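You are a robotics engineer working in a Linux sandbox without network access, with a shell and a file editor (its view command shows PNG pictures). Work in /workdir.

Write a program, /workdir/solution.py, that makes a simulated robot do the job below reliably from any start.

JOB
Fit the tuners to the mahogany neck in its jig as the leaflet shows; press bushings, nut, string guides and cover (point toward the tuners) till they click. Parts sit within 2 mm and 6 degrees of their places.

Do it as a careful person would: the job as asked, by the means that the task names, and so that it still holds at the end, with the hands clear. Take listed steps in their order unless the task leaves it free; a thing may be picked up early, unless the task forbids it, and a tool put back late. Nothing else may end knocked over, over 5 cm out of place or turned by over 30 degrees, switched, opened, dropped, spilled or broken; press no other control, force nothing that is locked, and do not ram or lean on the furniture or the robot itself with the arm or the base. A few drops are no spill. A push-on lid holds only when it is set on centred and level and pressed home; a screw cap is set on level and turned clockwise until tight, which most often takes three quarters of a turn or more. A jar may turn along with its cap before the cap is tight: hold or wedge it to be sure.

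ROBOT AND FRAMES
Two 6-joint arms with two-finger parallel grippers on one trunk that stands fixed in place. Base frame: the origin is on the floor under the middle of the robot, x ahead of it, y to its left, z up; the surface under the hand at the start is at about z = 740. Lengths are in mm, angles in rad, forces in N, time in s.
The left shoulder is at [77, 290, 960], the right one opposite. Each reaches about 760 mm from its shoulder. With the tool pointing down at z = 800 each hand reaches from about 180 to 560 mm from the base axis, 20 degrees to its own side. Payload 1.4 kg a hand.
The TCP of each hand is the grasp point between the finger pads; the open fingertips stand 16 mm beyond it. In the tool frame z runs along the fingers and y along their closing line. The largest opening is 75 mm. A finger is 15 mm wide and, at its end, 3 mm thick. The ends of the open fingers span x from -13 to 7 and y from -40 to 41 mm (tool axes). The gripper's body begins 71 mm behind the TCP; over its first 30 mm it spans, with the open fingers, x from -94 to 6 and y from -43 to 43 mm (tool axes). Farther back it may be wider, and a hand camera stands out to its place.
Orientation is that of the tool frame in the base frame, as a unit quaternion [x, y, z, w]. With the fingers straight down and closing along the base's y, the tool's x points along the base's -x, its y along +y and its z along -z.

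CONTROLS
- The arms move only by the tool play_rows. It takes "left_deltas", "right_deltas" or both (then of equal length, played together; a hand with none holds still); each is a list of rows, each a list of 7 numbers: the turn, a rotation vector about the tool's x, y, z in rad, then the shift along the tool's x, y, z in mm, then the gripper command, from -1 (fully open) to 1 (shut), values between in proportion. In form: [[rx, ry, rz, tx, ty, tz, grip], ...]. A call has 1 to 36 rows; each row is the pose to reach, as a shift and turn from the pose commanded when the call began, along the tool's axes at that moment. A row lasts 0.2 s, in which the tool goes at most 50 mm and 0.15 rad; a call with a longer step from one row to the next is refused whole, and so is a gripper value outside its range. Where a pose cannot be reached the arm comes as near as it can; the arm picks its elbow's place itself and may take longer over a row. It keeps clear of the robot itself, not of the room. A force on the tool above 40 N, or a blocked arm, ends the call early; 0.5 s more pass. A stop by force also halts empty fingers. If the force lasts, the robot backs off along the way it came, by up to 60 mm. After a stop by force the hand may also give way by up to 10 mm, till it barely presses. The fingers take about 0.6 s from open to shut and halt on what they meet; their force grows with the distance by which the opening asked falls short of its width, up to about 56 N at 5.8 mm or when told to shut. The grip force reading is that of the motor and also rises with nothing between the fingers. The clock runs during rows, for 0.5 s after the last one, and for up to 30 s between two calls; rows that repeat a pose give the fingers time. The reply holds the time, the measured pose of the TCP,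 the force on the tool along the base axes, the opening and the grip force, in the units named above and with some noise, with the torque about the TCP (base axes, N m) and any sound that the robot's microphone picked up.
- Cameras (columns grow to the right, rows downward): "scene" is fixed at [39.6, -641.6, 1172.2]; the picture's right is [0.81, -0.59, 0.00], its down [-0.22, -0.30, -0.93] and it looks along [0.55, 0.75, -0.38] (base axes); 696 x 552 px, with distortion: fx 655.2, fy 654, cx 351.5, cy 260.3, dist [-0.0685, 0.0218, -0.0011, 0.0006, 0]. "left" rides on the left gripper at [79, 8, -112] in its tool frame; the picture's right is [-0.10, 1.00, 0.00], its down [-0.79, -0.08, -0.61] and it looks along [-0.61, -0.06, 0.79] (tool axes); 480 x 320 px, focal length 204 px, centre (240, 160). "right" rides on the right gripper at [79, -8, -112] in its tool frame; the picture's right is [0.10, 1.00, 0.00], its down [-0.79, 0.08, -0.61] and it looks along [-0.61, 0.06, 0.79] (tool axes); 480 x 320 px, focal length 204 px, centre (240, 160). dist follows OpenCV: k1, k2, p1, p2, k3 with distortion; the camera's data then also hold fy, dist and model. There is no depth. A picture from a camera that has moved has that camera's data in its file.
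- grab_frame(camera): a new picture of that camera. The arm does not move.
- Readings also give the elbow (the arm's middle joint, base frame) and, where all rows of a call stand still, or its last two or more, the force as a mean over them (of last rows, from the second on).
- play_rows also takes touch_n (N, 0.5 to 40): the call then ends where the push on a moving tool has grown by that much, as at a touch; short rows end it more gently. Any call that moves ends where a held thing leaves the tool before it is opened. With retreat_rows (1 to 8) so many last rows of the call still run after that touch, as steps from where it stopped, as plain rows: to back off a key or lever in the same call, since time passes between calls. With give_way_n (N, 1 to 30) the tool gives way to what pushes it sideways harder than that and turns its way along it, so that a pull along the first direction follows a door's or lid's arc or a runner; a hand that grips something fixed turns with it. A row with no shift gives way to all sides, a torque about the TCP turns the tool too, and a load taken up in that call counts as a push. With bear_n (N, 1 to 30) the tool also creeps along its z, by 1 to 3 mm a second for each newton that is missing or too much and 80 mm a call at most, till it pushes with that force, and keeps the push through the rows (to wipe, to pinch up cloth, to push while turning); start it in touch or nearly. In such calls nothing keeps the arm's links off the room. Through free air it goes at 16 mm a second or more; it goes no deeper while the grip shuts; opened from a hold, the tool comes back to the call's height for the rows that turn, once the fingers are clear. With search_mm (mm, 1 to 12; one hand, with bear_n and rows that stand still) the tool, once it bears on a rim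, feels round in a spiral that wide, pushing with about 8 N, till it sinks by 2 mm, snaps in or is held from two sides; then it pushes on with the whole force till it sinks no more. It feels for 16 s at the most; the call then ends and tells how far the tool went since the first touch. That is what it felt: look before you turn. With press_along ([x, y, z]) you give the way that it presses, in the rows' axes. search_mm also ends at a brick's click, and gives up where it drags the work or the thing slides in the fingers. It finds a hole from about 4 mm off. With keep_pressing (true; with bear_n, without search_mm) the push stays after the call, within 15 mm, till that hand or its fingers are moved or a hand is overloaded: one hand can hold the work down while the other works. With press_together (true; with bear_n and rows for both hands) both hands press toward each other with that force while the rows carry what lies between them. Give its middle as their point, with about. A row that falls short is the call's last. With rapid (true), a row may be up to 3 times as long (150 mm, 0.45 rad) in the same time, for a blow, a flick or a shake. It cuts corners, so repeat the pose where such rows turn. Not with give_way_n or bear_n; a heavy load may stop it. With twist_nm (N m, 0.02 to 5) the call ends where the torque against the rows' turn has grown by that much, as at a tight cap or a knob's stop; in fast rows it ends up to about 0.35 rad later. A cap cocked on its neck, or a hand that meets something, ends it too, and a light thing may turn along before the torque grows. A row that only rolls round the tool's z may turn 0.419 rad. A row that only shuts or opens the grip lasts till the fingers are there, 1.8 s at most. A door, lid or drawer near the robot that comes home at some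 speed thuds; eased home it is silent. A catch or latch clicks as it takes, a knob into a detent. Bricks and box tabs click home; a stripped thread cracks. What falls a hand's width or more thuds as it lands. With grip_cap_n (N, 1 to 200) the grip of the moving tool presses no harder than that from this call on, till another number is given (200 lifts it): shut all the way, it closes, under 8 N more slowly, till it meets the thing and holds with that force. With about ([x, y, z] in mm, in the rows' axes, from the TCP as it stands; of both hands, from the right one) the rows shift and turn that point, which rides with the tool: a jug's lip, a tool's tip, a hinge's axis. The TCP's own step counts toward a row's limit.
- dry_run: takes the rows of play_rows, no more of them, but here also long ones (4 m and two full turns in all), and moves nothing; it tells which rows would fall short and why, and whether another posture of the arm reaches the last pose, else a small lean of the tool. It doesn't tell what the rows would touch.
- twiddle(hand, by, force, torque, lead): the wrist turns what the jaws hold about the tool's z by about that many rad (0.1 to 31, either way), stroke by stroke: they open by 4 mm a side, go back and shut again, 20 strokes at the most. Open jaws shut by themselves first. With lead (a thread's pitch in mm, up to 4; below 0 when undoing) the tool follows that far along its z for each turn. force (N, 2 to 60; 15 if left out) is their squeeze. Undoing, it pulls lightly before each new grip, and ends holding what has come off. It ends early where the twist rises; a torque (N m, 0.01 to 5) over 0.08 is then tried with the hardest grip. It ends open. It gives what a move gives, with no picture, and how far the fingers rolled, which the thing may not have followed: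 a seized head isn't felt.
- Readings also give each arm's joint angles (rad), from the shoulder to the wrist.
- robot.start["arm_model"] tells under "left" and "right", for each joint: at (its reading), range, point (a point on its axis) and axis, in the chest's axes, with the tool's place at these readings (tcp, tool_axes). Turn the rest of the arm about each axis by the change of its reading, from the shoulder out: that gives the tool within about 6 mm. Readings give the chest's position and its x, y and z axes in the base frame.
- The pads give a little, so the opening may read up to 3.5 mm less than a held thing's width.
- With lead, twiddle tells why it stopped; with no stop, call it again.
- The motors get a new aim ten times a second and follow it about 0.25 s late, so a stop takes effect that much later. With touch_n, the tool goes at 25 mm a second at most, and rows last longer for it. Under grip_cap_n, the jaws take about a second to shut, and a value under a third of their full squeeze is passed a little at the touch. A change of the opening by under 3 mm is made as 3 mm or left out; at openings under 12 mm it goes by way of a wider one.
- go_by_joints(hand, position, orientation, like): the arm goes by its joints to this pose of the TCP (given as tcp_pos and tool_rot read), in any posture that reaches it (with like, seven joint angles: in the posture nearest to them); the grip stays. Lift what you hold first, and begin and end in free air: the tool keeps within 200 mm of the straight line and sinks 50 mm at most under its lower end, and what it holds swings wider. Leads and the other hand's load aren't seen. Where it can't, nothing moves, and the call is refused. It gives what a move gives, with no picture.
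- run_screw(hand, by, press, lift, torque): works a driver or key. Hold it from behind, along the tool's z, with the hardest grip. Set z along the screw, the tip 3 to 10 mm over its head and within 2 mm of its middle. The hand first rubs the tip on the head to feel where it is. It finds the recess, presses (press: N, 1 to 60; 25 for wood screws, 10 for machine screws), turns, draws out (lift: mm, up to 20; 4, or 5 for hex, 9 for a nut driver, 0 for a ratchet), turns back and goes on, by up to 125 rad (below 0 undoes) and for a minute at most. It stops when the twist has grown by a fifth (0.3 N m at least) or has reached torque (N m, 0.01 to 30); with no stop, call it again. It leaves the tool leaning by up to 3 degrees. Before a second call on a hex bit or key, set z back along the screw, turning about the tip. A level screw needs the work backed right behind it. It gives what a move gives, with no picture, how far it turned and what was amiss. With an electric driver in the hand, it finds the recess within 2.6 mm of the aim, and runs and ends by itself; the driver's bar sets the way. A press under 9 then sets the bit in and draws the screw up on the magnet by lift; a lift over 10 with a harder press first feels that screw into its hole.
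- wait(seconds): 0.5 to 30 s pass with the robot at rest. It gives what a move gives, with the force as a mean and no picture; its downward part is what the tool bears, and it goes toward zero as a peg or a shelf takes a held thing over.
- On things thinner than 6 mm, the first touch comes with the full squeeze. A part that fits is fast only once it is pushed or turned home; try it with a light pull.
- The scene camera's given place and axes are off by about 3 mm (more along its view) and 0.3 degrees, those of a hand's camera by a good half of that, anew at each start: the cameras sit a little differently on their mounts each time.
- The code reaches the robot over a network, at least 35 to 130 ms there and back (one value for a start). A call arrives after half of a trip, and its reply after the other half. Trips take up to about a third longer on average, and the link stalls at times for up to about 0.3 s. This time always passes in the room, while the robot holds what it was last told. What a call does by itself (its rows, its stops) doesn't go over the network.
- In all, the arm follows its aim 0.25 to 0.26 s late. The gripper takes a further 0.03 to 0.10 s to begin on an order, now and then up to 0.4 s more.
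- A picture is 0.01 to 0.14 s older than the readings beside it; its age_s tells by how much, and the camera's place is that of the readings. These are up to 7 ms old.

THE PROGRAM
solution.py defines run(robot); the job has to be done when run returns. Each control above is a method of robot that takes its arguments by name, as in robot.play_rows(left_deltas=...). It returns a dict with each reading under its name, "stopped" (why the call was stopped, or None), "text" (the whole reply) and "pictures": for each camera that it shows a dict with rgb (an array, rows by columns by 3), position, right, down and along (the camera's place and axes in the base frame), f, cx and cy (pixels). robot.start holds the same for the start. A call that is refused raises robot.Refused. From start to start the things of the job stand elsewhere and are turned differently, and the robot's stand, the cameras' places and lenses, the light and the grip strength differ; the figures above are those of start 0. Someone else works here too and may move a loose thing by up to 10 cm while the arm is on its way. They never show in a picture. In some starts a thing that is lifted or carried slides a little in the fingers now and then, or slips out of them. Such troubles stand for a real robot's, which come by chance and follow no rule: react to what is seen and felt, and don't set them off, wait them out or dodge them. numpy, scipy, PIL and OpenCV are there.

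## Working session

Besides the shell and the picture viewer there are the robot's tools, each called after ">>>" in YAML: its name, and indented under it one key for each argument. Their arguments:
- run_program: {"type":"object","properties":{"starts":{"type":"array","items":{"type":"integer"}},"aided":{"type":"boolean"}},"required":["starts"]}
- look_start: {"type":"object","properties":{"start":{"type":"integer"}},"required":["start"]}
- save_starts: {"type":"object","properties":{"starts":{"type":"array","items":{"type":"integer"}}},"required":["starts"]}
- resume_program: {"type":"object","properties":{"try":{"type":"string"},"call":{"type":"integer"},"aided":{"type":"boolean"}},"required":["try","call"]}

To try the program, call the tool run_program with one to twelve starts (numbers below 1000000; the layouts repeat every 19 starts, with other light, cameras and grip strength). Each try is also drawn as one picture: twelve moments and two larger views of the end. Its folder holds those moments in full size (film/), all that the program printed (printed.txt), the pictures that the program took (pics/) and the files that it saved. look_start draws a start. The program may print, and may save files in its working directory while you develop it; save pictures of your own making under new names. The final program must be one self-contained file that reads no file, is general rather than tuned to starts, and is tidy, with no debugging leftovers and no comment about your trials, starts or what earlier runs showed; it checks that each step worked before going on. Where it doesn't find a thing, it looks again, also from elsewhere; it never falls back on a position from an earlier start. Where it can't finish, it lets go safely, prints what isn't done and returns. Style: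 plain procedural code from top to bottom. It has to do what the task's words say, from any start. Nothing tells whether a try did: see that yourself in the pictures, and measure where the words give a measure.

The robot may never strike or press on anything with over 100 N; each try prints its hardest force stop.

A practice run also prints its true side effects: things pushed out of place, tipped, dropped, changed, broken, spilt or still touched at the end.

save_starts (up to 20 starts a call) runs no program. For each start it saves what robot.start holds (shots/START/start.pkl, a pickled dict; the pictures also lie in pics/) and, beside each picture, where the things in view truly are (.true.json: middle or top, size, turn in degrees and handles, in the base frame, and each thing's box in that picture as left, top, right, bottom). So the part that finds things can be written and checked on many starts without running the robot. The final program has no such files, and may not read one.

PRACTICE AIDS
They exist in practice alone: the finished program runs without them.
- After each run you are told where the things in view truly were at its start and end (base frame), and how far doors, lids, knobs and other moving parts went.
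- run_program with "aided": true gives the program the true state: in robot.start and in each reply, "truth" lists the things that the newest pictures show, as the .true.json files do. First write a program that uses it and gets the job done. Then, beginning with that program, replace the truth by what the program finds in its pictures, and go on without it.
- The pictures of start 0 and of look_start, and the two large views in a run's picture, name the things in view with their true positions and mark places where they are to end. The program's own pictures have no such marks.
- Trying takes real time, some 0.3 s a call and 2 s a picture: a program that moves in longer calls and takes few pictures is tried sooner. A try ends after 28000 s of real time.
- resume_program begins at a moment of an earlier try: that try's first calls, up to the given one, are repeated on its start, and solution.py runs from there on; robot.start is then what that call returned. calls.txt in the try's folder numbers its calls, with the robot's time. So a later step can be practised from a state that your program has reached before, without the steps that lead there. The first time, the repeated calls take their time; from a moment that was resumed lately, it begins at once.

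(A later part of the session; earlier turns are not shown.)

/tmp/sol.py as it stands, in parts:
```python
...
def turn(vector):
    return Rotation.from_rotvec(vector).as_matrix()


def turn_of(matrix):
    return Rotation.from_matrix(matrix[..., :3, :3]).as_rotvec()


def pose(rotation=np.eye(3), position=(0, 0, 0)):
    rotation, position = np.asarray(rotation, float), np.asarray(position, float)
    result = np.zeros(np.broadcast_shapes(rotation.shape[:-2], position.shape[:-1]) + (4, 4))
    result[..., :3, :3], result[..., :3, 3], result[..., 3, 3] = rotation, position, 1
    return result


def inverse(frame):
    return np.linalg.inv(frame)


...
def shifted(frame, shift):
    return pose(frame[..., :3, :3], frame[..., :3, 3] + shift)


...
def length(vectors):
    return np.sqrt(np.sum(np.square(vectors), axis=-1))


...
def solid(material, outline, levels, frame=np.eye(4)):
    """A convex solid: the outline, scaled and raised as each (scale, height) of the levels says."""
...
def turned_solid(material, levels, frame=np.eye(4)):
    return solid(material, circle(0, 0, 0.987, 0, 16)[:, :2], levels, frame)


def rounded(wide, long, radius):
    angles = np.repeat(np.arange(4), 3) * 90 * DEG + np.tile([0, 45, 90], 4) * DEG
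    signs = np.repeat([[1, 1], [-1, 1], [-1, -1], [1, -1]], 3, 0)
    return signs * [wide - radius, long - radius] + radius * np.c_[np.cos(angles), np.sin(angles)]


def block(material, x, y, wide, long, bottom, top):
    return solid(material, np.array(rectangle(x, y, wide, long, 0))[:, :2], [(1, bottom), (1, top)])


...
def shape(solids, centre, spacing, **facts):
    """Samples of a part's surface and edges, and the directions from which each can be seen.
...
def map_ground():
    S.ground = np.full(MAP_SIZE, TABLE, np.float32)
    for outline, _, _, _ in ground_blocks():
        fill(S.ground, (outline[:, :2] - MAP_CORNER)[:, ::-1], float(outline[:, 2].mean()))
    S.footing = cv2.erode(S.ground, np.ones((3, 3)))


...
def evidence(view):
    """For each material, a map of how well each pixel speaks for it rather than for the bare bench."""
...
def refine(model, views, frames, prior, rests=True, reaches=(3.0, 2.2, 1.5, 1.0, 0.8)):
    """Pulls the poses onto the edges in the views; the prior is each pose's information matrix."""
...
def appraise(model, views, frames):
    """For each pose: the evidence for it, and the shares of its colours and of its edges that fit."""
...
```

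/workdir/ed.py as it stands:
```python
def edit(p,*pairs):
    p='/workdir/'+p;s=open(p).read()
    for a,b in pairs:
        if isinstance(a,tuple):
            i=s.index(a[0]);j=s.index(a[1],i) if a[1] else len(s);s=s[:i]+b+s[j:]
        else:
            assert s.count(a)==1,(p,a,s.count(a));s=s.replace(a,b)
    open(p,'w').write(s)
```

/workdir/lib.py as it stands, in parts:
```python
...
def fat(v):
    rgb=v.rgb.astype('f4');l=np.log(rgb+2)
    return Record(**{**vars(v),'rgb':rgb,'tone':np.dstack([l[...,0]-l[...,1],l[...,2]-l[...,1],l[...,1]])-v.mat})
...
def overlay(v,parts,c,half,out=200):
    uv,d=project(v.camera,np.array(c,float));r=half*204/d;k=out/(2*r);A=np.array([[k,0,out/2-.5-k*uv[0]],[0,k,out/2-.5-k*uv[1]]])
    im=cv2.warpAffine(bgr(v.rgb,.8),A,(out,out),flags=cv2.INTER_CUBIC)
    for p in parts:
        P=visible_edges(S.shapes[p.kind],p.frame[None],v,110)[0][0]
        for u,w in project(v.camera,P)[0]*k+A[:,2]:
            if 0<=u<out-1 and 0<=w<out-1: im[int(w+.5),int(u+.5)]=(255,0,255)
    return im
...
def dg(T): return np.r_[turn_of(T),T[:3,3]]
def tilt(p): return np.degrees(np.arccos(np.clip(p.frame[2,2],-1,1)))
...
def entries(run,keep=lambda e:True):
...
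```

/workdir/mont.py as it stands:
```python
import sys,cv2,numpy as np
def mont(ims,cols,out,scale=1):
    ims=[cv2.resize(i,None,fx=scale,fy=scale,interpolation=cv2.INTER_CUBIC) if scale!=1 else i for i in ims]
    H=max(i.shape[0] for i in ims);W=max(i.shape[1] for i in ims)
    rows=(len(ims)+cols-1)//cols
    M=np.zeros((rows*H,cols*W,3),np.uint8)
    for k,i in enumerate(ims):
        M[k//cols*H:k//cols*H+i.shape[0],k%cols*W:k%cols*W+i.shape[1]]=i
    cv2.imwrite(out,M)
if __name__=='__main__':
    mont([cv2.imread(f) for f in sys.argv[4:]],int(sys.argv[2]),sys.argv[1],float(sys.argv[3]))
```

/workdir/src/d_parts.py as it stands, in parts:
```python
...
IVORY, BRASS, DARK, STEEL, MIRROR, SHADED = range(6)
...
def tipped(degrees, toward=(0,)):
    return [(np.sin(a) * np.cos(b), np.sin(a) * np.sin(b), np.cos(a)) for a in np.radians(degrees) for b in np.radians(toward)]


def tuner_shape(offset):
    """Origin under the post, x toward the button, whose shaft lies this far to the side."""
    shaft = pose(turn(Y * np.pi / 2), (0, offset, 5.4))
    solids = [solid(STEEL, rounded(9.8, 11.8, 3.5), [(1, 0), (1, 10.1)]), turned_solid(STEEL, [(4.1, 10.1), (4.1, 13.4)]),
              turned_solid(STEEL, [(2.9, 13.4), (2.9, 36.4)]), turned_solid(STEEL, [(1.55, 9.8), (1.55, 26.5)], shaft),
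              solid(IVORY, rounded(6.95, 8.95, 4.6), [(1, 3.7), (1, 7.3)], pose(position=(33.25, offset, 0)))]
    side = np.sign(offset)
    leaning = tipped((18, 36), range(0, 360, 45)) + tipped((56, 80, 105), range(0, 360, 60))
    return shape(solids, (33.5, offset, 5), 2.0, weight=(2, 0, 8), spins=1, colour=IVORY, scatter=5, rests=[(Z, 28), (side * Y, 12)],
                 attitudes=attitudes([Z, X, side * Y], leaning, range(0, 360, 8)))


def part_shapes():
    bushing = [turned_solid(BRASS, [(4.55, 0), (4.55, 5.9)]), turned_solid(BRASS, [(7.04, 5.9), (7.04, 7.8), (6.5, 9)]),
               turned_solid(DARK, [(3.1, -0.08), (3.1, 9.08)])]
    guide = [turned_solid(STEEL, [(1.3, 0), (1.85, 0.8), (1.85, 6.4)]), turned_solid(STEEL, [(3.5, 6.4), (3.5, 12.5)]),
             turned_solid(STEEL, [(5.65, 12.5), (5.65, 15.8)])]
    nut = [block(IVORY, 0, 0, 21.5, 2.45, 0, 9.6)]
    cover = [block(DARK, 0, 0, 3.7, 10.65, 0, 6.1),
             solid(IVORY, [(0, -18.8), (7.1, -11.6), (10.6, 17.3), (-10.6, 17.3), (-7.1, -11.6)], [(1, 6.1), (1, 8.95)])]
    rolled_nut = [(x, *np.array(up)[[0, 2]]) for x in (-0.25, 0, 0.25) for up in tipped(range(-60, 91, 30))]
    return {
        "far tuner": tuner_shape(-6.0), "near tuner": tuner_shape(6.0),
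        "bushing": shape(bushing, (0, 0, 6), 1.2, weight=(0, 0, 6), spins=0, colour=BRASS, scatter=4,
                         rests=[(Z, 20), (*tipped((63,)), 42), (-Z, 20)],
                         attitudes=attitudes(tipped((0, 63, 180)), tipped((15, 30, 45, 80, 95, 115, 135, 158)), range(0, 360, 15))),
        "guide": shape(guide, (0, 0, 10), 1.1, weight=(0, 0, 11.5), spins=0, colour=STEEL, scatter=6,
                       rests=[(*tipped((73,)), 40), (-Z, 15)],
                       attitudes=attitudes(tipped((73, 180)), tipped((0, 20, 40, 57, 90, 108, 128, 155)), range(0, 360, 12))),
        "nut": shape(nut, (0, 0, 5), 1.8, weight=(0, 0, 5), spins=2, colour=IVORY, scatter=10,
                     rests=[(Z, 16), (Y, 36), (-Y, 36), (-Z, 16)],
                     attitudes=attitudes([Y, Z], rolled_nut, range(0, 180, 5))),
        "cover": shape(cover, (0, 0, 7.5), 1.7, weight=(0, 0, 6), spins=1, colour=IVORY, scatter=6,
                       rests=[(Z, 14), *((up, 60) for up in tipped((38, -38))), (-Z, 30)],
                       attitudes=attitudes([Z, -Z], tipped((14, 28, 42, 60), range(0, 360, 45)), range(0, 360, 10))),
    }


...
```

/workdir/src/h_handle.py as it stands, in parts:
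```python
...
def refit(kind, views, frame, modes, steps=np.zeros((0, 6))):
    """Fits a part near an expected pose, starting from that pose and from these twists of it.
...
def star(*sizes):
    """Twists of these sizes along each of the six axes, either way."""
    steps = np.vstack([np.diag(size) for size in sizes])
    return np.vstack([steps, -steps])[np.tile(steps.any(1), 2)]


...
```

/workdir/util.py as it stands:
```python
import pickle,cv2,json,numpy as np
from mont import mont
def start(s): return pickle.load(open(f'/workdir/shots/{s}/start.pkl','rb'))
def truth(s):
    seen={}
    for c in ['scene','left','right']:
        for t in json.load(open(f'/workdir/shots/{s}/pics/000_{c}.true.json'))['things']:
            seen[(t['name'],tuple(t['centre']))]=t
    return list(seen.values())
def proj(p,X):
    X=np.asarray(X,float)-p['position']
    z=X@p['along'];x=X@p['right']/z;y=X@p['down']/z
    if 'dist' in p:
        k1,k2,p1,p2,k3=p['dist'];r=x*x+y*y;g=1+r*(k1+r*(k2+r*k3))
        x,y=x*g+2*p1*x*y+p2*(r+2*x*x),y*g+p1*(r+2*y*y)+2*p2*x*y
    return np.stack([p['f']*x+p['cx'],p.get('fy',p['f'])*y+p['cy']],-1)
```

```bash
cd /workdir && grep -h 'seated' runs/051_start{0,3}/log.txt runs/04[5-9]_start*/log.txt | cut -c1-150 | head -40; python - <<'E'
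from lib import *
for run in ('051_start0','051_start3'):
    for e in entries(run,lambda e:e['what'] in('checkpoint',) and e['name'] in('the tuners','the neck','bushing 6')):
        print(run,e['name'],dg(e['body']['jig']).round(2),dg(e['body']['neck']).round(2))
        for t in e['truth']: print('   ',t['name'],t['centre'],t.get('yaw'),t.get('size'),end=';')
        print()
E
```

```text
478 seated part=<far tuner [ 21.5 -40.1 759.7] t1 c0.79 e0.40> off=[-0.4 -0.6  2.3  0.2 -0.   0.4]
478 seated part=<near tuner [-20.9 -41.  759.7] t2 c0.87 e0.40> off=[-1.7 -0.  -0.3 -0.3 -0.9  0.4]
478 seated part=<far tuner [ 21.1   0.2 759.9] t1 c0.82 e0.38> off=[-0.5 -0.7 -1.7 -0.2  0.2  0.6]
478 seated part=<near tuner [-20.6  -0.1 759.8] t1 c0.88 e0.42> off=[ 0.8  0.5 -1.7  0.1 -0.   0.5]
478 seated part=<far tuner [ 21.5  40.4 760. ] t1 c0.74 e0.40> off=[ 0.4 -0.9  0.8  0.2  0.5  0.7]
478 seated part=<near tuner [-20.6  39.9 759.8] t0 c0.84 e0.42> off=[-0.1  0.1  0.2  0.2 -0.   0.5]
654 seated part=<far tuner [ 20.8 -40.  759.5] t3 c0.83 e0.46> off=[-2.5  0.3  0.  -0.2  0.   0.2]
654 seated part=<near tuner [-20.9 -40.1 759.3] t1 c0.80 e0.42> off=[-1.3 -0.   0.9  0.  -0.2  0. ]
654 seated part=<far tuner [ 21.1   0.  759.8] t3 c0.76 e0.47> off=[-2.6  0.2  1.1  0.1  0.   0.5]
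654 seated part=<near tuner [-21.   -0.2 759.3] t2 c0.80 e0.45> off=[-2.   0.1 -2.3 -0.1 -0.2  0. ]
654 seated part=<far tuner [ 20.9  39.9 759.9] t3 c0.75 e0.45> off=[-2.8  0.3  1.7 -0.2 -0.1  0.6]
654 seated part=<near tuner [-21.2  39.4 759.6] t3 c0.79 e0.48> off=[-3.4 -0.3 -0.1 -0.2 -0.6  0.3]
428 seated part=<far tuner [ 21.6 -40.  759.9] t3 c0.69 e0.39> off=[-2.6 -0.3 -0.3  0.4  0.1  0.6]
428 seated part=<near tuner [-20.9 -40.7 759.8] t2 c0.84 e0.40> off=[-1.9 -0.2  0.1 -0.1 -0.6  0.5]
428 seated part=<far tuner [ 21.5  -0.5 759.9] t1 c0.70 e0.40> off=[-0.8 -0.7 -0.6  0.3 -0.4  0.6]
428 seated part=<near tuner [-20.8  -0.  759.8] t1 c0.87 e0.42> off=[ 1.   0.3 -2.  -0.   0.   0.5]
428 seated part=<far tuner [ 22.   40.1 759.5] t2 c0.61 e0.40> off=[ 0.9 -1.3 -1.   0.9  0.1  0.2]
428 seated part=<near tuner [-20.8  40.2 759.8] t0 c0.82 e0.42> off=[ 0.2  0.2 -1.7 -0.   0.3  0.5]
592 seated part=<far tuner [ 21.  -40.4 760. ] t3 c0.65 e0.43> off=[-2.8 -0.1 -1.3 -0.2 -0.3  0.7]
592 seated part=<near tuner [-21.3 -40.8 759.9] t3 c0.86 e0.38> off=[-2.9 -0.5  0.4 -0.5 -0.8  0.6]
592 seated part=<far tuner [ 21.1  -0.  760. ] t1 c0.69 e0.40> off=[ 0.5 -0.8  1.7 -0.  -0.   0.7]
592 seated part=<near tuner [-21.    0.1 759.7] t0 c0.88 e0.39> off=[ 0.4  0.2 -1.2 -0.2  0.1  0.4]
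592 seated part=<far tuner [ 21.1  40.4 760. ] t1 c0.60 e0.40> off=[ 0.2 -1.   0.9 -0.   0.4  0.7]
592 seated part=<near tuner [-20.8  40.2 759.8] t2 c0.82 e0.42> off=[ 1.6  0.5 -0.3  0.1  0.3  0.5]
469 seated part=<far tuner [ 21.5 -40.6 759.5] t2 c0.88 e0.43> off=[-1.5  0.2  1.   0.2 -0.5  0.2]
469 seated part=<near tuner [-21.  -40.8 759.5] t3 c0.84 e0.44> off=[-2.6  0.2 -1.8 -0.3 -0.7  0.2]
469 seated part=<far tuner [ 21.2  -0.3 759.7] t1 c0.87 e0.50> off=[-0.6  0.1  2.3 -0.1 -0.2  0.4]
469 seated part=<near tuner [-20.7  -0.4 759.7] t2 c0.84 e0.46> off=[-1.8  0.1 -0.3 -0.  -0.3  0.4]
469 seated part=<far tuner [ 20.5  39.4 759.9] t2 c0.85 e0.50> off=[-2.2  0.6 -0.1 -0.7 -0.5  0.6]
469 seated part=<near tuner [-20.9  39.3 759.4] t1 c0.87 e0.47> off=[-1.5  0.3 -1.3 -0.2 -0.5  0.1]
630 seated part=<far tuner [ 21.6 -40.8 759.5] t2 c0.63 e0.46> off=[-2.2  0.3  1.   0.4 -0.8  0.2]
630 seated part=<near tuner [-20.5 -40.1 759.6] t2 c0.80 e0.45> off=[-1.6  0.2 -0.3  0.3 -0.   0.3]
630 seated part=<far tuner [ 21.5   0.  759.8] t2 c0.68 e0.45> off=[-2.2  0.2  0.3  0.3  0.1  0.5]
630 seated part=<near tuner [-20.9  -0.3 759.5] t2 c0.80 e0.46> off=[-2.3 -0.2 -2.5 -0.1 -0.2  0.2]
630 seated part=<far tuner [ 21.   39.9 759.9] t3 c0.64 e0.45> off=[-3.2  0.3  1.4 -0.2 -0.   0.6]
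630 seated part=<near tuner [-20.4  40.5 759.7] t1 c0.78 e0.48> off=[-0.7  0.1 -0.3  0.4  0.5  0.4]
767 seated part=<far tuner [ 21.8 -39.7 759.6] t1 c0.60 e0.39> off=[-0.5 -0.8  1.2 -0.1  0.2  0.3]
767 seated part=<near tuner [-20.5 -40.3 759.9] t3 c0.86 e0.39> off=[-3.4 -0.1 -2.4 -0.4 -0.3  0.6]
767 seated part=<far tuner [ 21.2  -0.3 759.8] t2 c0.63 e0.39> off=[ 1.2 -1.2 -0.2 -0.6 -0.4  0.5]
767 seated part=<near tuner [-20.1  -0.2 760.2] t3 c0.85 e0.41> off=[-2.5 -0.7 -1.2  0.1 -0.2  0.9]
051_start0 the tuners [ 0.    0.    0.    0.3  -0.07 -0.  ] [  0.    -0.     0.01 115.66  -9.38 764.05]
    mahogany neck [605.0, 210.0, 777.0] -89.0 [618.0, 78.0, 27.0];    bass side tuner [528.0, 21.0, 777.0] -88.0 [27.0, 50.0, 37.0];    bass side tuner [527.0, -20.0, 777.0] -90.0 [27.0, 50.0, 37.0];    bass side tuner [528.0, -58.0, 777.0] -88.0 [27.0, 50.0, 37.0];    treble side tuner [456.0, -19.0, 777.0] 88.0 [27.0, 50.0, 37.0];    treble side tuner [456.0, -60.0, 777.0] 90.0 [27.0, 50.0, 37.0];    treble side tuner [456.0, 21.0, 777.0] 90.0 [27.0, 50.0, 37.0];    tuner bushing [352.0, 190.0, 753.0] 86.0 [14.0, 14.0, 9.0];    tuner bushing [398.0, 351.0, 744.0] 168.0 [14.0, 14.0, 9.0];    tuner bushing [396.0, -75.0, 744.0] -90.0 [14.0, 14.0, 9.0];    tuner bushing [382.0, 43.0, 753.0] 158.0 [14.0, 14.0, 9.0];    tuner bushing [392.0, 246.0, 746.0] 94.0 [14.0, 14.0, 9.0];    tuner bushing [375.0, -12.0, 753.0] -56.0 [14.0, 14.0, 9.0];    bone nut [395.0, 410.0, 742.0] 178.0 [5.0, 43.0, 10.0];    truss rod cover [332.0, 259.0, 751.0] 0.0 [36.0, 21.0, 9.0];    string guide [317.0, 328.0, 744.0] 25.0 [11.0, 11.0, 16.0];
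051_start0 the neck [ 0.    0.    0.    0.39  0.04 -0.  ] [  0.     0.    -0.     0.59   1.26 770.45]
    mahogany neck [493.0, 221.0, 783.0] -90.0 [618.0, 78.0, 27.0];    bass side tuner [528.0, 21.0, 777.0] -90.0 [27.0, 50.0, 37.0];    bass side tuner [528.0, -20.0, 777.0] -90.0 [27.0, 50.0, 37.0];    bass side tuner [528.0, -59.0, 777.0] -90.0 [27.0, 50.0, 37.0];    treble side tuner [456.0, -19.0, 777.0] 89.0 [27.0, 50.0, 37.0];    treble side tuner [456.0, -60.0, 777.0] 90.0 [27.0, 50.0, 37.0];    treble side tuner [456.0, 20.0, 777.0] 90.0 [27.0, 50.0, 37.0];    tuner bushing [352.0, 190.0, 753.0] 86.0 [14.0, 14.0, 9.0];    tuner bushing [398.0, 351.0, 744.0] 168.0 [14.0, 14.0, 9.0];    tuner bushing [396.0, -75.0, 744.0] -90.0 [14.0, 14.0, 9.0];    tuner bushing [382.0, 43.0, 753.0] 158.0 [14.0, 14.0, 9.0];    tuner bushing [392.0, 246.0, 746.0] 94.0 [14.0, 14.0, 9.0];    tuner bushing [375.0, -12.0, 753.0] -56.0 [14.0, 14.0, 9.0];    bone nut [395.0, 410.0, 742.0] 178.0 [5.0, 43.0, 10.0];    truss rod cover [332.0, 259.0, 751.0] 0.0 [36.0, 21.0, 9.0];    string guide [317.0, 328.0, 744.0] 25.0 [11.0, 11.0, 16.0];
051_start0 bushing 6 [ 0.    0.   -0.    0.42  0.37 -0.  ] [  0.    -0.     0.     0.16   1.49 770.35]
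    mahogany neck [492.0, 221.0, 783.0] -90.0 [618.0, 78.0, 27.0];    bass side tuner [528.0, 21.0, 777.0] -90.0 [27.0, 50.0, 37.0];    bass side tuner [528.0, -20.0, 777.0] -90.0 [27.0, 50.0, 37.0];    bass side tuner [528.0, -59.0, 777.0] -90.0 [27.0, 50.0, 37.0];    treble side tuner [456.0, -19.0, 777.0] 90.0 [27.0, 50.0, 37.0];    treble side tuner [456.0, -60.0, 777.0] 90.0 [27.0, 50.0, 37.0];    treble side tuner [456.0, 20.0, 777.0] 90.0 [27.0, 50.0, 37.0];    tuner bushing [471.0, -16.0, 783.0] -15.0 [14.0, 14.0, 9.0];    tuner bushing [471.0, 24.0, 783.0] 126.0 [14.0, 14.0, 9.0];    tuner bushing [513.0, -56.0, 783.0] -65.0 [14.0, 14.0, 9.0];    tuner bushing [513.0, -16.0, 783.0] -176.0 [14.0, 14.0, 9.0];    tuner bushing [513.0, 24.0, 783.0] 44.0 [14.0, 14.0, 9.0];    tuner bushing [471.0, -56.0, 783.0] -123.0 [14.0, 14.0, 9.0];    bone nut [395.0, 410.0, 742.0] 178.0 [5.0, 43.0, 10.0];    truss rod cover [332.0, 259.0, 751.0] 0.0 [36.0, 21.0, 9.0];    string guide [317.0, 328.0, 744.0] 25.0 [11.0, 11.0, 16.0];
051_start3 the tuners [ 0.    0.   -0.    0.05  0.01 -0.  ] [  0.    -0.    -0.03 115.37  10.24 764.29]
    mahogany neck [564.0, 230.0, 777.0] -92.0 [618.0, 78.0, 27.0];    bass side tuner [478.0, -19.0, 777.0] -88.0 [27.0, 50.0, 37.0];    bass side tuner [477.0, -59.0, 777.0] -90.0 [27.0, 50.0, 37.0];    bass side tuner [478.0, 21.0, 777.0] -88.0 [27.0, 50.0, 37.0];    treble side tuner [406.0, 20.0, 777.0] 90.0 [27.0, 50.0, 37.0];    treble side tuner [406.0, -59.0, 777.0] 91.0 [27.0, 50.0, 37.0];    treble side tuner [406.0, -19.0, 777.0] 88.0 [27.0, 50.0, 37.0];    tuner bushing [328.0, -53.0, 753.0] -88.0 [14.0, 14.0, 9.0];    tuner bushing [264.0, 269.0, 744.0] 118.0 [14.0, 14.0, 9.0];    tuner bushing [332.0, 79.0, 753.0] -94.0 [14.0, 14.0, 9.0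];    tuner bushing [279.0, 186.0, 744.0] -88.0 [14.0, 14.0, 9.0];    tuner bushing [342.0, -13.0, 746.0] 180.0 [14.0, 14.0, 9.0];    tuner bushing [278.0, 77.0, 744.0] -38.0 [14.0, 14.0, 9.0];    bone nut [305.0, 326.0, 751.0] -147.0 [5.0, 43.0, 10.0];    truss rod cover [305.0, 366.0, 754.0] -85.0 [36.0, 21.0, 9.0];    string guide [320.0, 409.0, 753.0] -165.0 [11.0, 11.0, 16.0];
051_start3 the neck [ 0.    0.   -0.    0.07  0.07  0.  ] [  0.     0.     0.    -0.51   0.59 770.45]
    mahogany neck [441.0, 220.0, 783.0] -90.0 [618.0, 78.0, 27.0];    bass side tuner [477.0, -20.0, 777.0] -90.0 [27.0, 50.0, 37.0];    bass side tuner [477.0, -60.0, 777.0] -90.0 [27.0, 50.0, 37.0];    bass side tuner [477.0, 20.0, 777.0] -90.0 [27.0, 50.0, 37.0];    treble side tuner [406.0, 20.0, 777.0] 90.0 [27.0, 50.0, 37.0];    treble side tuner [406.0, -60.0, 777.0] 90.0 [27.0, 50.0, 37.0];    treble side tuner [406.0, -20.0, 777.0] 90.0 [27.0, 50.0, 37.0];    tuner bushing [328.0, -53.0, 753.0] -88.0 [14.0, 14.0, 9.0];    tuner bushing [264.0, 269.0, 744.0] 118.0 [14.0, 14.0, 9.0];    tuner bushing [332.0, 79.0, 753.0] -94.0 [14.0, 14.0, 9.0];    tuner bushing [279.0, 186.0, 744.0] -88.0 [14.0, 14.0, 9.0];    tuner bushing [342.0, -13.0, 746.0] 180.0 [14.0, 14.0, 9.0];    tuner bushing [278.0, 77.0, 744.0] -38.0 [14.0, 14.0, 9.0];    bone nut [305.0, 326.0, 751.0] -147.0 [5.0, 43.0, 10.0];    truss rod cover [305.0, 366.0, 754.0] -85.0 [36.0, 21.0, 9.0];    string guide [320.0, 409.0, 753.0] -165.0 [11.0, 11.0, 16.0];
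051_start3 bushing 6 [ 0.    0.   -0.   -0.23  0.01  0.  ] [  0.     0.     0.    -0.53   0.91 770.33]
    mahogany neck [441.0, 221.0, 783.0] -90.0 [618.0, 78.0, 27.0];    bass side tuner [477.0, -20.0, 777.0] -90.0 [27.0, 50.0, 37.0];    bass side tuner [477.0, -60.0, 777.0] -90.0 [27.0, 50.0, 37.0];    bass side tuner [477.0, 20.0, 777.0] -90.0 [27.0, 50.0, 37.0];    treble side tuner [406.0, 20.0, 777.0] 90.0 [27.0, 50.0, 37.0];    treble side tuner [406.0, -60.0, 777.0] 90.0 [27.0, 50.0, 37.0];    treble side tuner [406.0, -20.0, 777.0] 90.0 [27.0, 50.0, 37.0];    tuner bushing [420.0, -57.0, 783.0] 129.0 [14.0, 14.0, 9.0];    tuner bushing [420.0, 23.0, 783.0] -148.0 [14.0, 14.0, 9.0];    tuner bushing [462.0, -17.0, 783.0] -177.0 [14.0, 14.0, 9.0];    tuner bushing [462.0, 23.0, 783.0] -14.0 [14.0, 14.0, 9.0];    tuner bushing [462.0, -57.0, 783.0] 145.0 [14.0, 14.0, 9.0];    tuner bushing [420.0, -17.0, 783.0] -120.0 [14.0, 14.0, 9.0];    bone nut [305.0, 326.0, 751.0] -157.0 [5.0, 43.0, 10.0];    truss rod cover [305.0, 366.0, 754.0] -85.0 [36.0, 21.0, 9.0];    string guide [320.0, 409.0, 753.0] -164.0 [11.0, 11.0, 16.0];
```

View /workdir/start0/pics/000_scene.png

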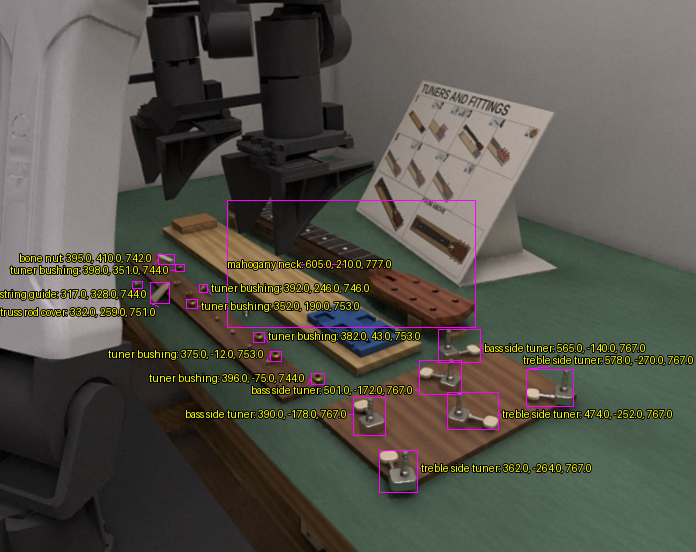

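```bash
cd /workdir && cat > t22.py <<'E'
from lib import *
import sys
def tshape(offset,p):
    side=np.sign(offset)
    shaft = pose(turn(Y * np.pi / 2), (0, side*p['off'], p['sz']))
    H=pose(position=(p['hx'],side*p['hy'],0))
    solids = [solid(STEEL, rounded(p['w'], p['l'], p['r']), [(1, 0), (1, p['h'])],H), turned_solid(STEEL, [(p['cr'], p['h']), (p['cr'], p['ch'])]),
              turned_solid(STEEL, [(p['pr'], p['ch']), (p['pr'], p['ph'])]), turned_solid(STEEL, [(p['sr'], p['w']+p['hx']), (p['sr'], p['bx']-p['bw']+.2)], shaft),
              solid(IVORY, rounded(p['bw'], p['bl'], p['br']), [(1, p['sz']-p['bt']), (1, p['sz']+p['bt'])], pose(position=(p['bx'], side*p['off'], 0)))]
    return shape(solids, (33.5, offset, 5), 2.0, weight=(2, 0, 8))
P=dict(off=6.0,sz=5.45,hx=0.,hy=0.,w=9.8,l=11.8,r=3.5,h=10.1,cr=4.1,ch=13.4,pr=2.9,ph=36.4,sr=1.55,bx=33.25,bw=6.95,bl=8.95,br=4.6,bt=1.8)
D=[]
for run in ('051_start0','051_start3','051_start2','051_start9'):
    for e in entries(run,lambda e:e['what']=='inspect' and 'tuner' in e['part'].kind):
        if e['found'] and 'tuner' in e['found'][0].kind and tilt(e['found'][0])<2:
            S.body=e['body'];S.cradle=None;S.neck_known=False;map_ground()
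            V=[fat(v) for v in e['views']]
            for v in V: evidence(v)
            D.append((e['found'][0],V,S.ground,S.footing))
print(len(D))
def score(p):
    M={'far tuner':tshape(-6,p),'near tuner':tshape(6,p)};r=[]
    for part,V,g,f in D:
        S.ground,S.footing=g,f;m=M[part.kind]
        F=np.array([shifted(part.frame,part.frame[:3,:3]@[0,d,0]) for d in(-1.5,-.7,0,.7,1.5)])
        F=refine(m,V,F,np.broadcast_to(np.diag([3e5,3e5,0,0,0,0]),(5,6,6)),True,(1.5,1,.8,.6,.6))
        r.append(appraise(m,V,F)[2].max())
    return np.mean(r)
if __name__=='__main__':
  for hy in (0,.5,1,1.5,2,2.5):
    print(hy,[round(score({**P,'hy':hy,'off':6+hy*k}),3) for k in (0,1)],flush=True)
E
time python t22.py
```

```text
43
0 [np.float64(0.418), np.float64(0.418)]
0.5 [np.float64(0.422), np.float64(0.427)]
1 [np.float64(0.419), np.float64(0.434)]
1.5 [np.float64(0.413), np.float64(0.444)]
2 [np.float64(0.4), np.float64(0.446)]
2.5 [np.float64(0.379), np.float64(0.438)]
real	0m42.655s
user	0m39.743s
sys	0m1.718s
```

```bash
cd /workdir && cat > t23.py <<'E'
from t22 import *
P.update(hy=1.75,off=7.75)
for rnd in range(2):
  for k,st in (('hy',.5),('off',.5),('hx',.5),('l',.4),('w',.4),('h',.4),('r',1),('bx',.4),('bw',.3),('bl',.3),('br',1),('bt',.3),('sz',.4),('cr',.4),('ch',.7),('pr',.2),('ph',.4),('sr',.25)):
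    xs=np.array([-1,0,1])*st+P[k];ys=[score({**P,k:x}) for x in xs]
    a,b,c=np.polyfit(xs-P[k],ys,2);d=np.clip(-b/2/a,-1.5*st,1.5*st) if a<0 else np.sign(b)*st
    P[k]=round(P[k]+d,2);print(k,np.round(ys,4),P[k],flush=True) if rnd else None
print({k:float(v) for k,v in P.items()},score(P))
E
time python t23.py
```

```text
43
hy [0.46 0.46 0.45] 1.83
off [0.46 0.47 0.46] 7.62
hx [0.45 0.47 0.45] 0.12
l [0.44 0.47 0.44] 11.68
w [0.44 0.47 0.45] 9.84
h [0.46 0.47 0.46] 10.14
r [0.45 0.46 0.45] 3.72
bx [0.46 0.47 0.45] 33.21
bw [0.46 0.47 0.46] 6.83
bl [0.46 0.47 0.45] 8.87
br [0.44 0.47 0.44] 4.7
bt [0.47 0.47 0.46] 1.62
sz [0.45 0.47 0.48] 6.3
cr [0.47 0.47 0.47] 4.03
ch [0.47 0.47 0.48] 14.8
pr [0.47 0.48 0.47] 2.78
ph [0.47 0.48 0.48] 36.89
sr [0.48 0.48 0.46] 1.21
{'off': 7.62, 'sz': 6.3, 'hx': 0.12, 'hy': 1.83, 'w': 9.84, 'l': 11.68, 'r': 3.72, 'h': 10.14, 'cr': 4.03, 'ch': 14.8, 'pr': 2.78, 'ph': 36.89, 'sr': 1.21, 'bx': 33.21, 'bw': 6.83, 'bl': 8.87, 'br': 4.7, 'bt': 1.62} 0.47981135275828857
real	5m11.349s
user	5m2.488s
sys	0m1.456s
```

```bash
cd /workdir && cat > t23.py <<'E'
from t22 import *
P.update({'off': 7.62, 'sz': 6.3, 'hx': 0.0, 'hy': 1.83, 'w': 9.84, 'l': 11.68, 'r': 3.72, 'h': 10.14, 'cr': 4.03, 'ch': 14.8, 'pr': 2.78, 'ph': 36.89, 'sr': 1.21, 'bx': 33.1, 'bw': 6.83, 'bl': 8.87, 'br': 4.7, 'bt': 1.62})
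for k,xs in (('sz',(6,6.4,6.8,7.2)),('ch',(13,14,15,16,17,18)),('ph',(36.6,37,37.4)),('h',(9.8,10.2,10.6))):
    ys=[score({**P,k:x}) for x in xs];P[k]=xs[np.argmax(ys)];print(k,xs,[round(float(y),4) for y in ys],flush=True)
M={'far tuner':tshape(-6,P),'near tuner':tshape(6,P)};S.shapes.update(M);ims=[]
for part,V,g,f in D[::6]:
    S.ground,S.footing=g,f;m=M[part.kind]
    F=np.array([shifted(part.frame,part.frame[:3,:3]@[0,d,0]) for d in(-1.5,-.7,0,.7,1.5)])
    F=refine(m,V,F,np.broadcast_to(np.diag([3e5,3e5,0,0,0,0]),(5,6,6)),True,(1.5,1,.8,.6,.6))
    part.frame=F[appraise(m,V,F)[2].argmax()]
    ims.append(overlay(V[0],[part],mid(part),30,340))
mont(ims[:8],4,'v/a.png')
E
time python t23.py
```

```text
43
sz (6, 6.4, 6.8, 7.2) [0.479, 0.4776, 0.4671, 0.4429]
ch (13, 14, 15, 16, 17, 18) [0.4722, 0.4751, 0.48, 0.4765, 0.4759, 0.4775]
ph (36.6, 37, 37.4) [0.4781, 0.4792, 0.4742]
h (9.8, 10.2, 10.6) [0.471, 0.4794, 0.4714]
real	0m58.143s
user	0m54.390s
sys	0m1.653s
```

View /workdir/v/a.png

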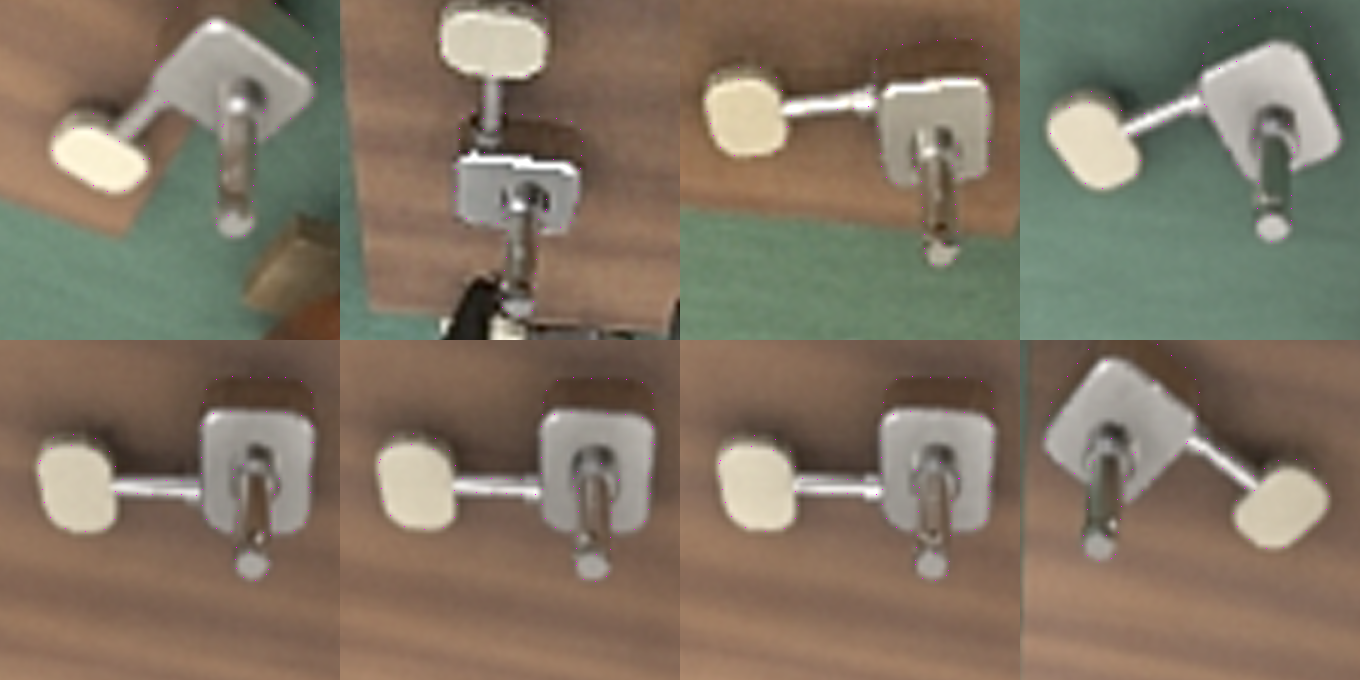

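```bash
cd /workdir && python - <<'E'
from ed import edit
edit('src/d_parts.py',(('def tuner_shape(offset):','    leaning = tipped((18, 36)'),'''def tuner_shape(side):
    """Origin under the post, x toward the button; the shaft and most of the housing lie to this side."""
    offset = 7.6 * side
    solids = [solid(STEEL, rounded(9.85, 11.7, 3.7), [(1, 0), (1, 10.15)], pose(position=1.8 * side * Y)),
              turned_solid(STEEL, [(4.0, 10.15), (4.0, 15)]), turned_solid(STEEL, [(2.85, 15), (2.85, 36.9)]),
              turned_solid(STEEL, [(1.35, 9.85), (1.35, 26.5)], pose(turn(Y * np.pi / 2), (0, offset, 6.1))),
              solid(IVORY, rounded(6.85, 8.9, 4.7), [(1, 4.45), (1, 7.75)], pose(position=(33.1, offset, 0)))]
'''),('tuner_shape(-6.0), "near tuner": tuner_shape(6.0)','tuner_shape(-1), "near tuner": tuner_shape(1)'),('weight=(2, 0, 8), spins=1, colour=IVORY, scatter=5','weight=(2, 1.5 * side, 8), spins=1, colour=IVORY, scatter=5'))
E
sed -n '/^def tuner_shape/,/^def part_shapes/p' src/d_parts.py
cat > t24.py <<'E'
from lib import *
R=[]
for run in ('051_start0','051_start3','051_start2','051_start9'):
    for e in entries(run,lambda e:e['what']=='measure' and 'tuner' in e['part'].kind):
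        S.body=e['body'];S.cradle=None;S.neck_known=False;map_ground()
        V=[fat(v) for v in e['views']];p=e['part']
        if p.edges<.3 or p.frame[2,3]>761: continue
        s=refit(p.kind,V,shifted(p.frame,1.5*Y),np.diag([.1,.1,.1,2,2,3]),star([.05,.05,0,1,1,0]))
        L=inverse(S.body['jig'])@s.frame;x,y=min(POSTS,key=lambda q:length(L[:2,3]-q))
        r=np.r_[np.sign(x),y,L[:3,3]-[x,y,0],turn_of(L[:3,:3]@turn(Z*np.pi*(x<0)))/DEG,p.edges,s.edges];R.append(r);print(run[-1],e['call'],r)
R=np.array(R)
for k in(1,-1): print(R[R[:,0]==k].mean(0),R[R[:,0]==k].std(0))
E
python t24.py
```

```text
def tuner_shape(side):
    """Origin under the post, x toward the button; the shaft and most of the housing lie to this side."""
    offset = 7.6 * side
    solids = [solid(STEEL, rounded(9.85, 11.7, 3.7), [(1, 0), (1, 10.15)], pose(position=1.8 * side * Y)),
              turned_solid(STEEL, [(4.0, 10.15), (4.0, 15)]), turned_solid(STEEL, [(2.85, 15), (2.85, 36.9)]),
              turned_solid(STEEL, [(1.35, 9.85), (1.35, 26.5)], pose(turn(Y * np.pi / 2), (0, offset, 6.1))),
              solid(IVORY, rounded(6.85, 8.9, 4.7), [(1, 4.45), (1, 7.75)], pose(position=(33.1, offset, 0)))]
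    leaning = tipped((18, 36), range(0, 360, 45)) + tipped((56, 80, 105), range(0, 360, 60))
    return shape(solids, (33.5, offset, 5), 2.0, weight=(2, 1.5 * side, 8), spins=1, colour=IVORY, scatter=5, rests=[(Z, 28), (side * Y, 12)],
                 attitudes=attitudes([Z, X, side * Y], leaning, range(0, 360, 8)))


def part_shapes():
0 166 [  1.   -40.     0.4    2.2  759.5    0.48  -0.75   0.89   0.43   0.47]
0 229 [  1.     0.    -0.16   1.63 759.65   0.35  -0.63  -1.24   0.38   0.42]
0 314 [  1.    40.    -0.05   2.16 759.56   0.31   0.19   1.47   0.43   0.49]
0 375 [ -1.   -40.    -0.33   1.11 759.97  -1.17  -0.61   0.34   0.44   0.48]
0 424 [ -1.     0.     0.01   1.93 759.59   0.02  -0.32  -1.32   0.46   0.49]
0 469 [ -1.    40.    -0.04   1.72 760.03   2.14  -0.34   0.33   0.47   0.51]
3 149 [  1.   -40.    -0.31   1.95 759.59  -0.89   0.56  -0.21   0.48   0.53]
3 388 [  1.     0.     0.07   1.83 759.67  -1.11  -0.07   1.18   0.41   0.48]
3 467 [  1.    40.    -0.07   1.83 759.97  -0.24  -0.34   1.57   0.44   0.51]
3 532 [ -1.   -40.    -0.05   1.91 759.48  -0.    -0.4    1.77   0.48   0.52]
3 597 [ -1.     0.    -0.02   2.25 759.19   0.46  -0.11  -1.63   0.45   0.54]
3 645 [ -1.    40.    -0.54   1.1  759.87  -0.51  -0.79   0.28   0.46   0.55]
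2 131 [  1.   -40.    -0.18   1.89 759.63  -0.03   0.31   0.32   0.48   0.56]
2 255 [  1.     0.     0.05   1.76 759.72   0.23   0.41   1.73   0.49   0.57]
9 172 [  1.   -40.     0.22   2.35 759.47   0.95  -0.33   0.88   0.45   0.51]
9 510 [  1.     0.    -0.12   1.76 759.81   0.59  -0.24   1.49   0.43   0.5 ]
[  1.    -8.    -0.01   1.94 759.66   0.06  -0.09   0.81   0.44   0.5 ] [ 0.   29.93  0.2   0.22  0.14  0.62  0.42  0.89  0.03  0.04]
[ -1.     0.    -0.16   1.67 759.69   0.15  -0.43  -0.04   0.46   0.52] [ 0.   32.66  0.2   0.43  0.3   1.02  0.22  1.14  0.01  0.02]
```

```bash
cd /workdir && cat > t25.py <<'E'
from lib import *
import sys,glob,os
def bush(p): return shape([turned_solid(BRASS, [(p['r'], 0), (p['r'], p['h'])]), turned_solid(BRASS, [(p['R'], p['h']), (p['R'], p['H']-p['c']), (p['R2'], p['H'])]),turned_solid(DARK, [(p['b'], -0.08), (p['b'], p['H']+.08)])],(0,0,6),1.2,weight=(0,0,6))
def guide(p): return shape([turned_solid(STEEL, [(p['r0'], 0), (p['r'], 0.8), (p['r'], p['h1'])]), turned_solid(STEEL, [(p['w'], p['h1']), (p['w'], p['h2'])]),turned_solid(STEEL, [(p['R'], p['h2']), (p['R'], p['H'])])],(0,0,10),1.1,weight=(0,0,11.5))
def nut(p): return shape([block(IVORY,0,0,p['l'],p['w'],0,p['h'])],(0,0,5),1.8,weight=(0,0,5))
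def cover(p): return shape([block(DARK,0,p['py'],p['pw'],p['pl'],0,p['ph']),solid(IVORY,[(0,-p['tip']),(p['sx'],-p['sy']),(p['bx'],p['by']),(-p['bx'],p['by']),(-p['sx'],-p['sy'])],[(1,p['ph']),(1,p['H'])])],(0,0,7.5),1.7,weight=(0,0,6))
K={'bushing':(bush,dict(r=4.55,h=5.9,R=7.04,c=1.2,R2=6.5,H=9.,b=3.1)),'guide':(guide,dict(r0=1.3,r=1.85,h1=6.4,w=3.5,h2=12.5,R=5.65,H=15.8)),
'nut':(nut,dict(l=21.5,w=2.45,h=9.6)),'cover':(cover,dict(py=0.,pw=3.7,pl=10.65,ph=6.1,tip=18.8,sx=7.1,sy=11.6,bx=10.6,by=17.3,H=8.95))}
kind=sys.argv[1];mk,P=K[kind];D=[]
for d in sorted(glob.glob('runs/04[4-9]_*')+glob.glob('runs/05*')):
    if not os.path.exists(d+'/notes.pkls'): continue
    for e in entries(d[5:],lambda e:e['what']=='inspect' and e['found'] and e['found'][0].kind==kind and e['found'][0].edges>.25):
        if 'jig' not in e['body']: continue
        S.body=e['body'];S.cradle=None;S.neck_known=True;map_ground()
        V=[fat(v) for v in e['views']]
        for v in V: evidence(v);v.tone=v.rgb=None
        D.append((e['found'][0],V,S.ground,S.footing))
D=D[::max(1,len(D)//30)];print(len(D),np.round([tilt(d[0]) for d in D]).astype(int).tolist())
def fit(m,part,V):
    F=np.array([shifted(part.frame,d) for d in .5*np.vstack([np.zeros(3),np.eye(3)[:2],-np.eye(3)[:2]])])
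    F=refine(m,V,F,np.broadcast_to(np.diag([300,300,0,0,0,0]),(5,6,6)),True,(1,.8,.6,.6));e=appraise(m,V,F)[2]
    return e.max()
def score(p):
    m=mk(p);r=[]
    for part,V,g,f in D:
        S.ground,S.footing=g,f;r.append(fit(m,part,V))
    return np.mean(r)
print(score(P))
for rnd in range(2):
  for k in P:
    st=.35;xs=np.array([-1,0,1])*st+P[k];ys=[score({**P,k:x}) for x in xs]
    a,b,c=np.polyfit(xs-P[k],ys,2);d=np.clip(-b/2/a,-1.5*st,1.5*st) if a<0 else np.sign(b)*st
    P[k]=round(P[k]+d,2)
    if rnd: print(k,[int(1e3*y) for y in ys],P[k],end='; ',flush=True)
print('\n',kind,{k:float(v) for k,v in P.items()},score(P))
E
(python t25.py nut; python t25.py cover) > o1.txt 2>&1 & (python t25.py guide; python t25.py bushing) > o2.txt 2>&1; wait; cat o1.txt o2.txt
```

```text
30 [90, 90, 0, 88, 93, 93, 86, 86, 93, 93, 93, 87, 93, 90, 90, 93, 0, 90, 90, 93, 96, 83, 90, 90, 96, 96, 90, 83, 96, 97]
0.6493600861759886
l [655, 675, 670] 21.52; w [602, 679, 650] 2.2; h [670, 676, 654] 9.38; 
 nut {'l': 21.52, 'w': 2.2, 'h': 9.38} 0.6773265191819774
23 [40, 0, 0, 0, 54, 0, 0, 39, 0, 0, 0, 41, 37, 37, 37, 37, 37, 37, 37, 37, 37, 37, 37]
0.6381201528759068
py [669, 673, 666] 0.09; pw [667, 672, 656] 3.45; pl [662, 673, 667] 10.72; ph [651, 673, 625] 6.22; tip [664, 672, 662] 19.3; sx [632, 673, 624] 6.98; sy [663, 672, 671] 11.73; bx [644, 674, 623] 10.48; by [666, 675, 653] 17.11; H [652, 675, 643] 8.9; 
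 cover {'py': 0.09, 'pw': 3.45, 'pl': 10.72, 'ph': 6.22, 'tip': 19.3, 'sx': 6.98, 'sy': 11.73, 'bx': 10.48, 'by': 17.11, 'H': 8.9} 0.6744572273077228
3 [73, 73, 73]
0.3544309000892309
r0 [412, 413, 414] 1.13; r [410, 414, 411] 1.7; h1 [416, 415, 407] 5.82; w [404, 413, 379] 3.35; h2 [408, 415, 393] 12.67; R [400, 413, 377] 5.22; H [391, 415, 406] 15.6; 
 guide {'r0': 1.13, 'r': 1.7, 'h1': 5.82, 'w': 3.35, 'h2': 12.67, 'R': 5.22, 'H': 15.6} 0.4128155339445115
51 [0, 0, 0, 0, 0, 0, 0, 63, 0, 0, 1, 0, 77, 63, 63, 0, 2, 0, 0, 9, 63, 0, 3, 0, 0, 180, 180, 180, 180, 180, 180, 180, 180, 180, 180, 0, 0, 0, 0, 62, 0, 69, 63, 0, 2, 0, 0, 180, 180, 180, 63]
0.4534138992437972
r [465, 484, 486] 4.78; h [482, 489, 492] 6.87; R [468, 492, 477] 7.43; c [491, 492, 497] 1.51; R2 [491, 497, 492] 6.41; H [428, 496, 486] 8.61; b [479, 495, 474] 3.02; 
 bushing {'r': 4.78, 'h': 6.87, 'R': 7.43, 'c': 1.51, 'R2': 6.41, 'H': 8.61, 'b': 3.02} 0.4943661196822148
```

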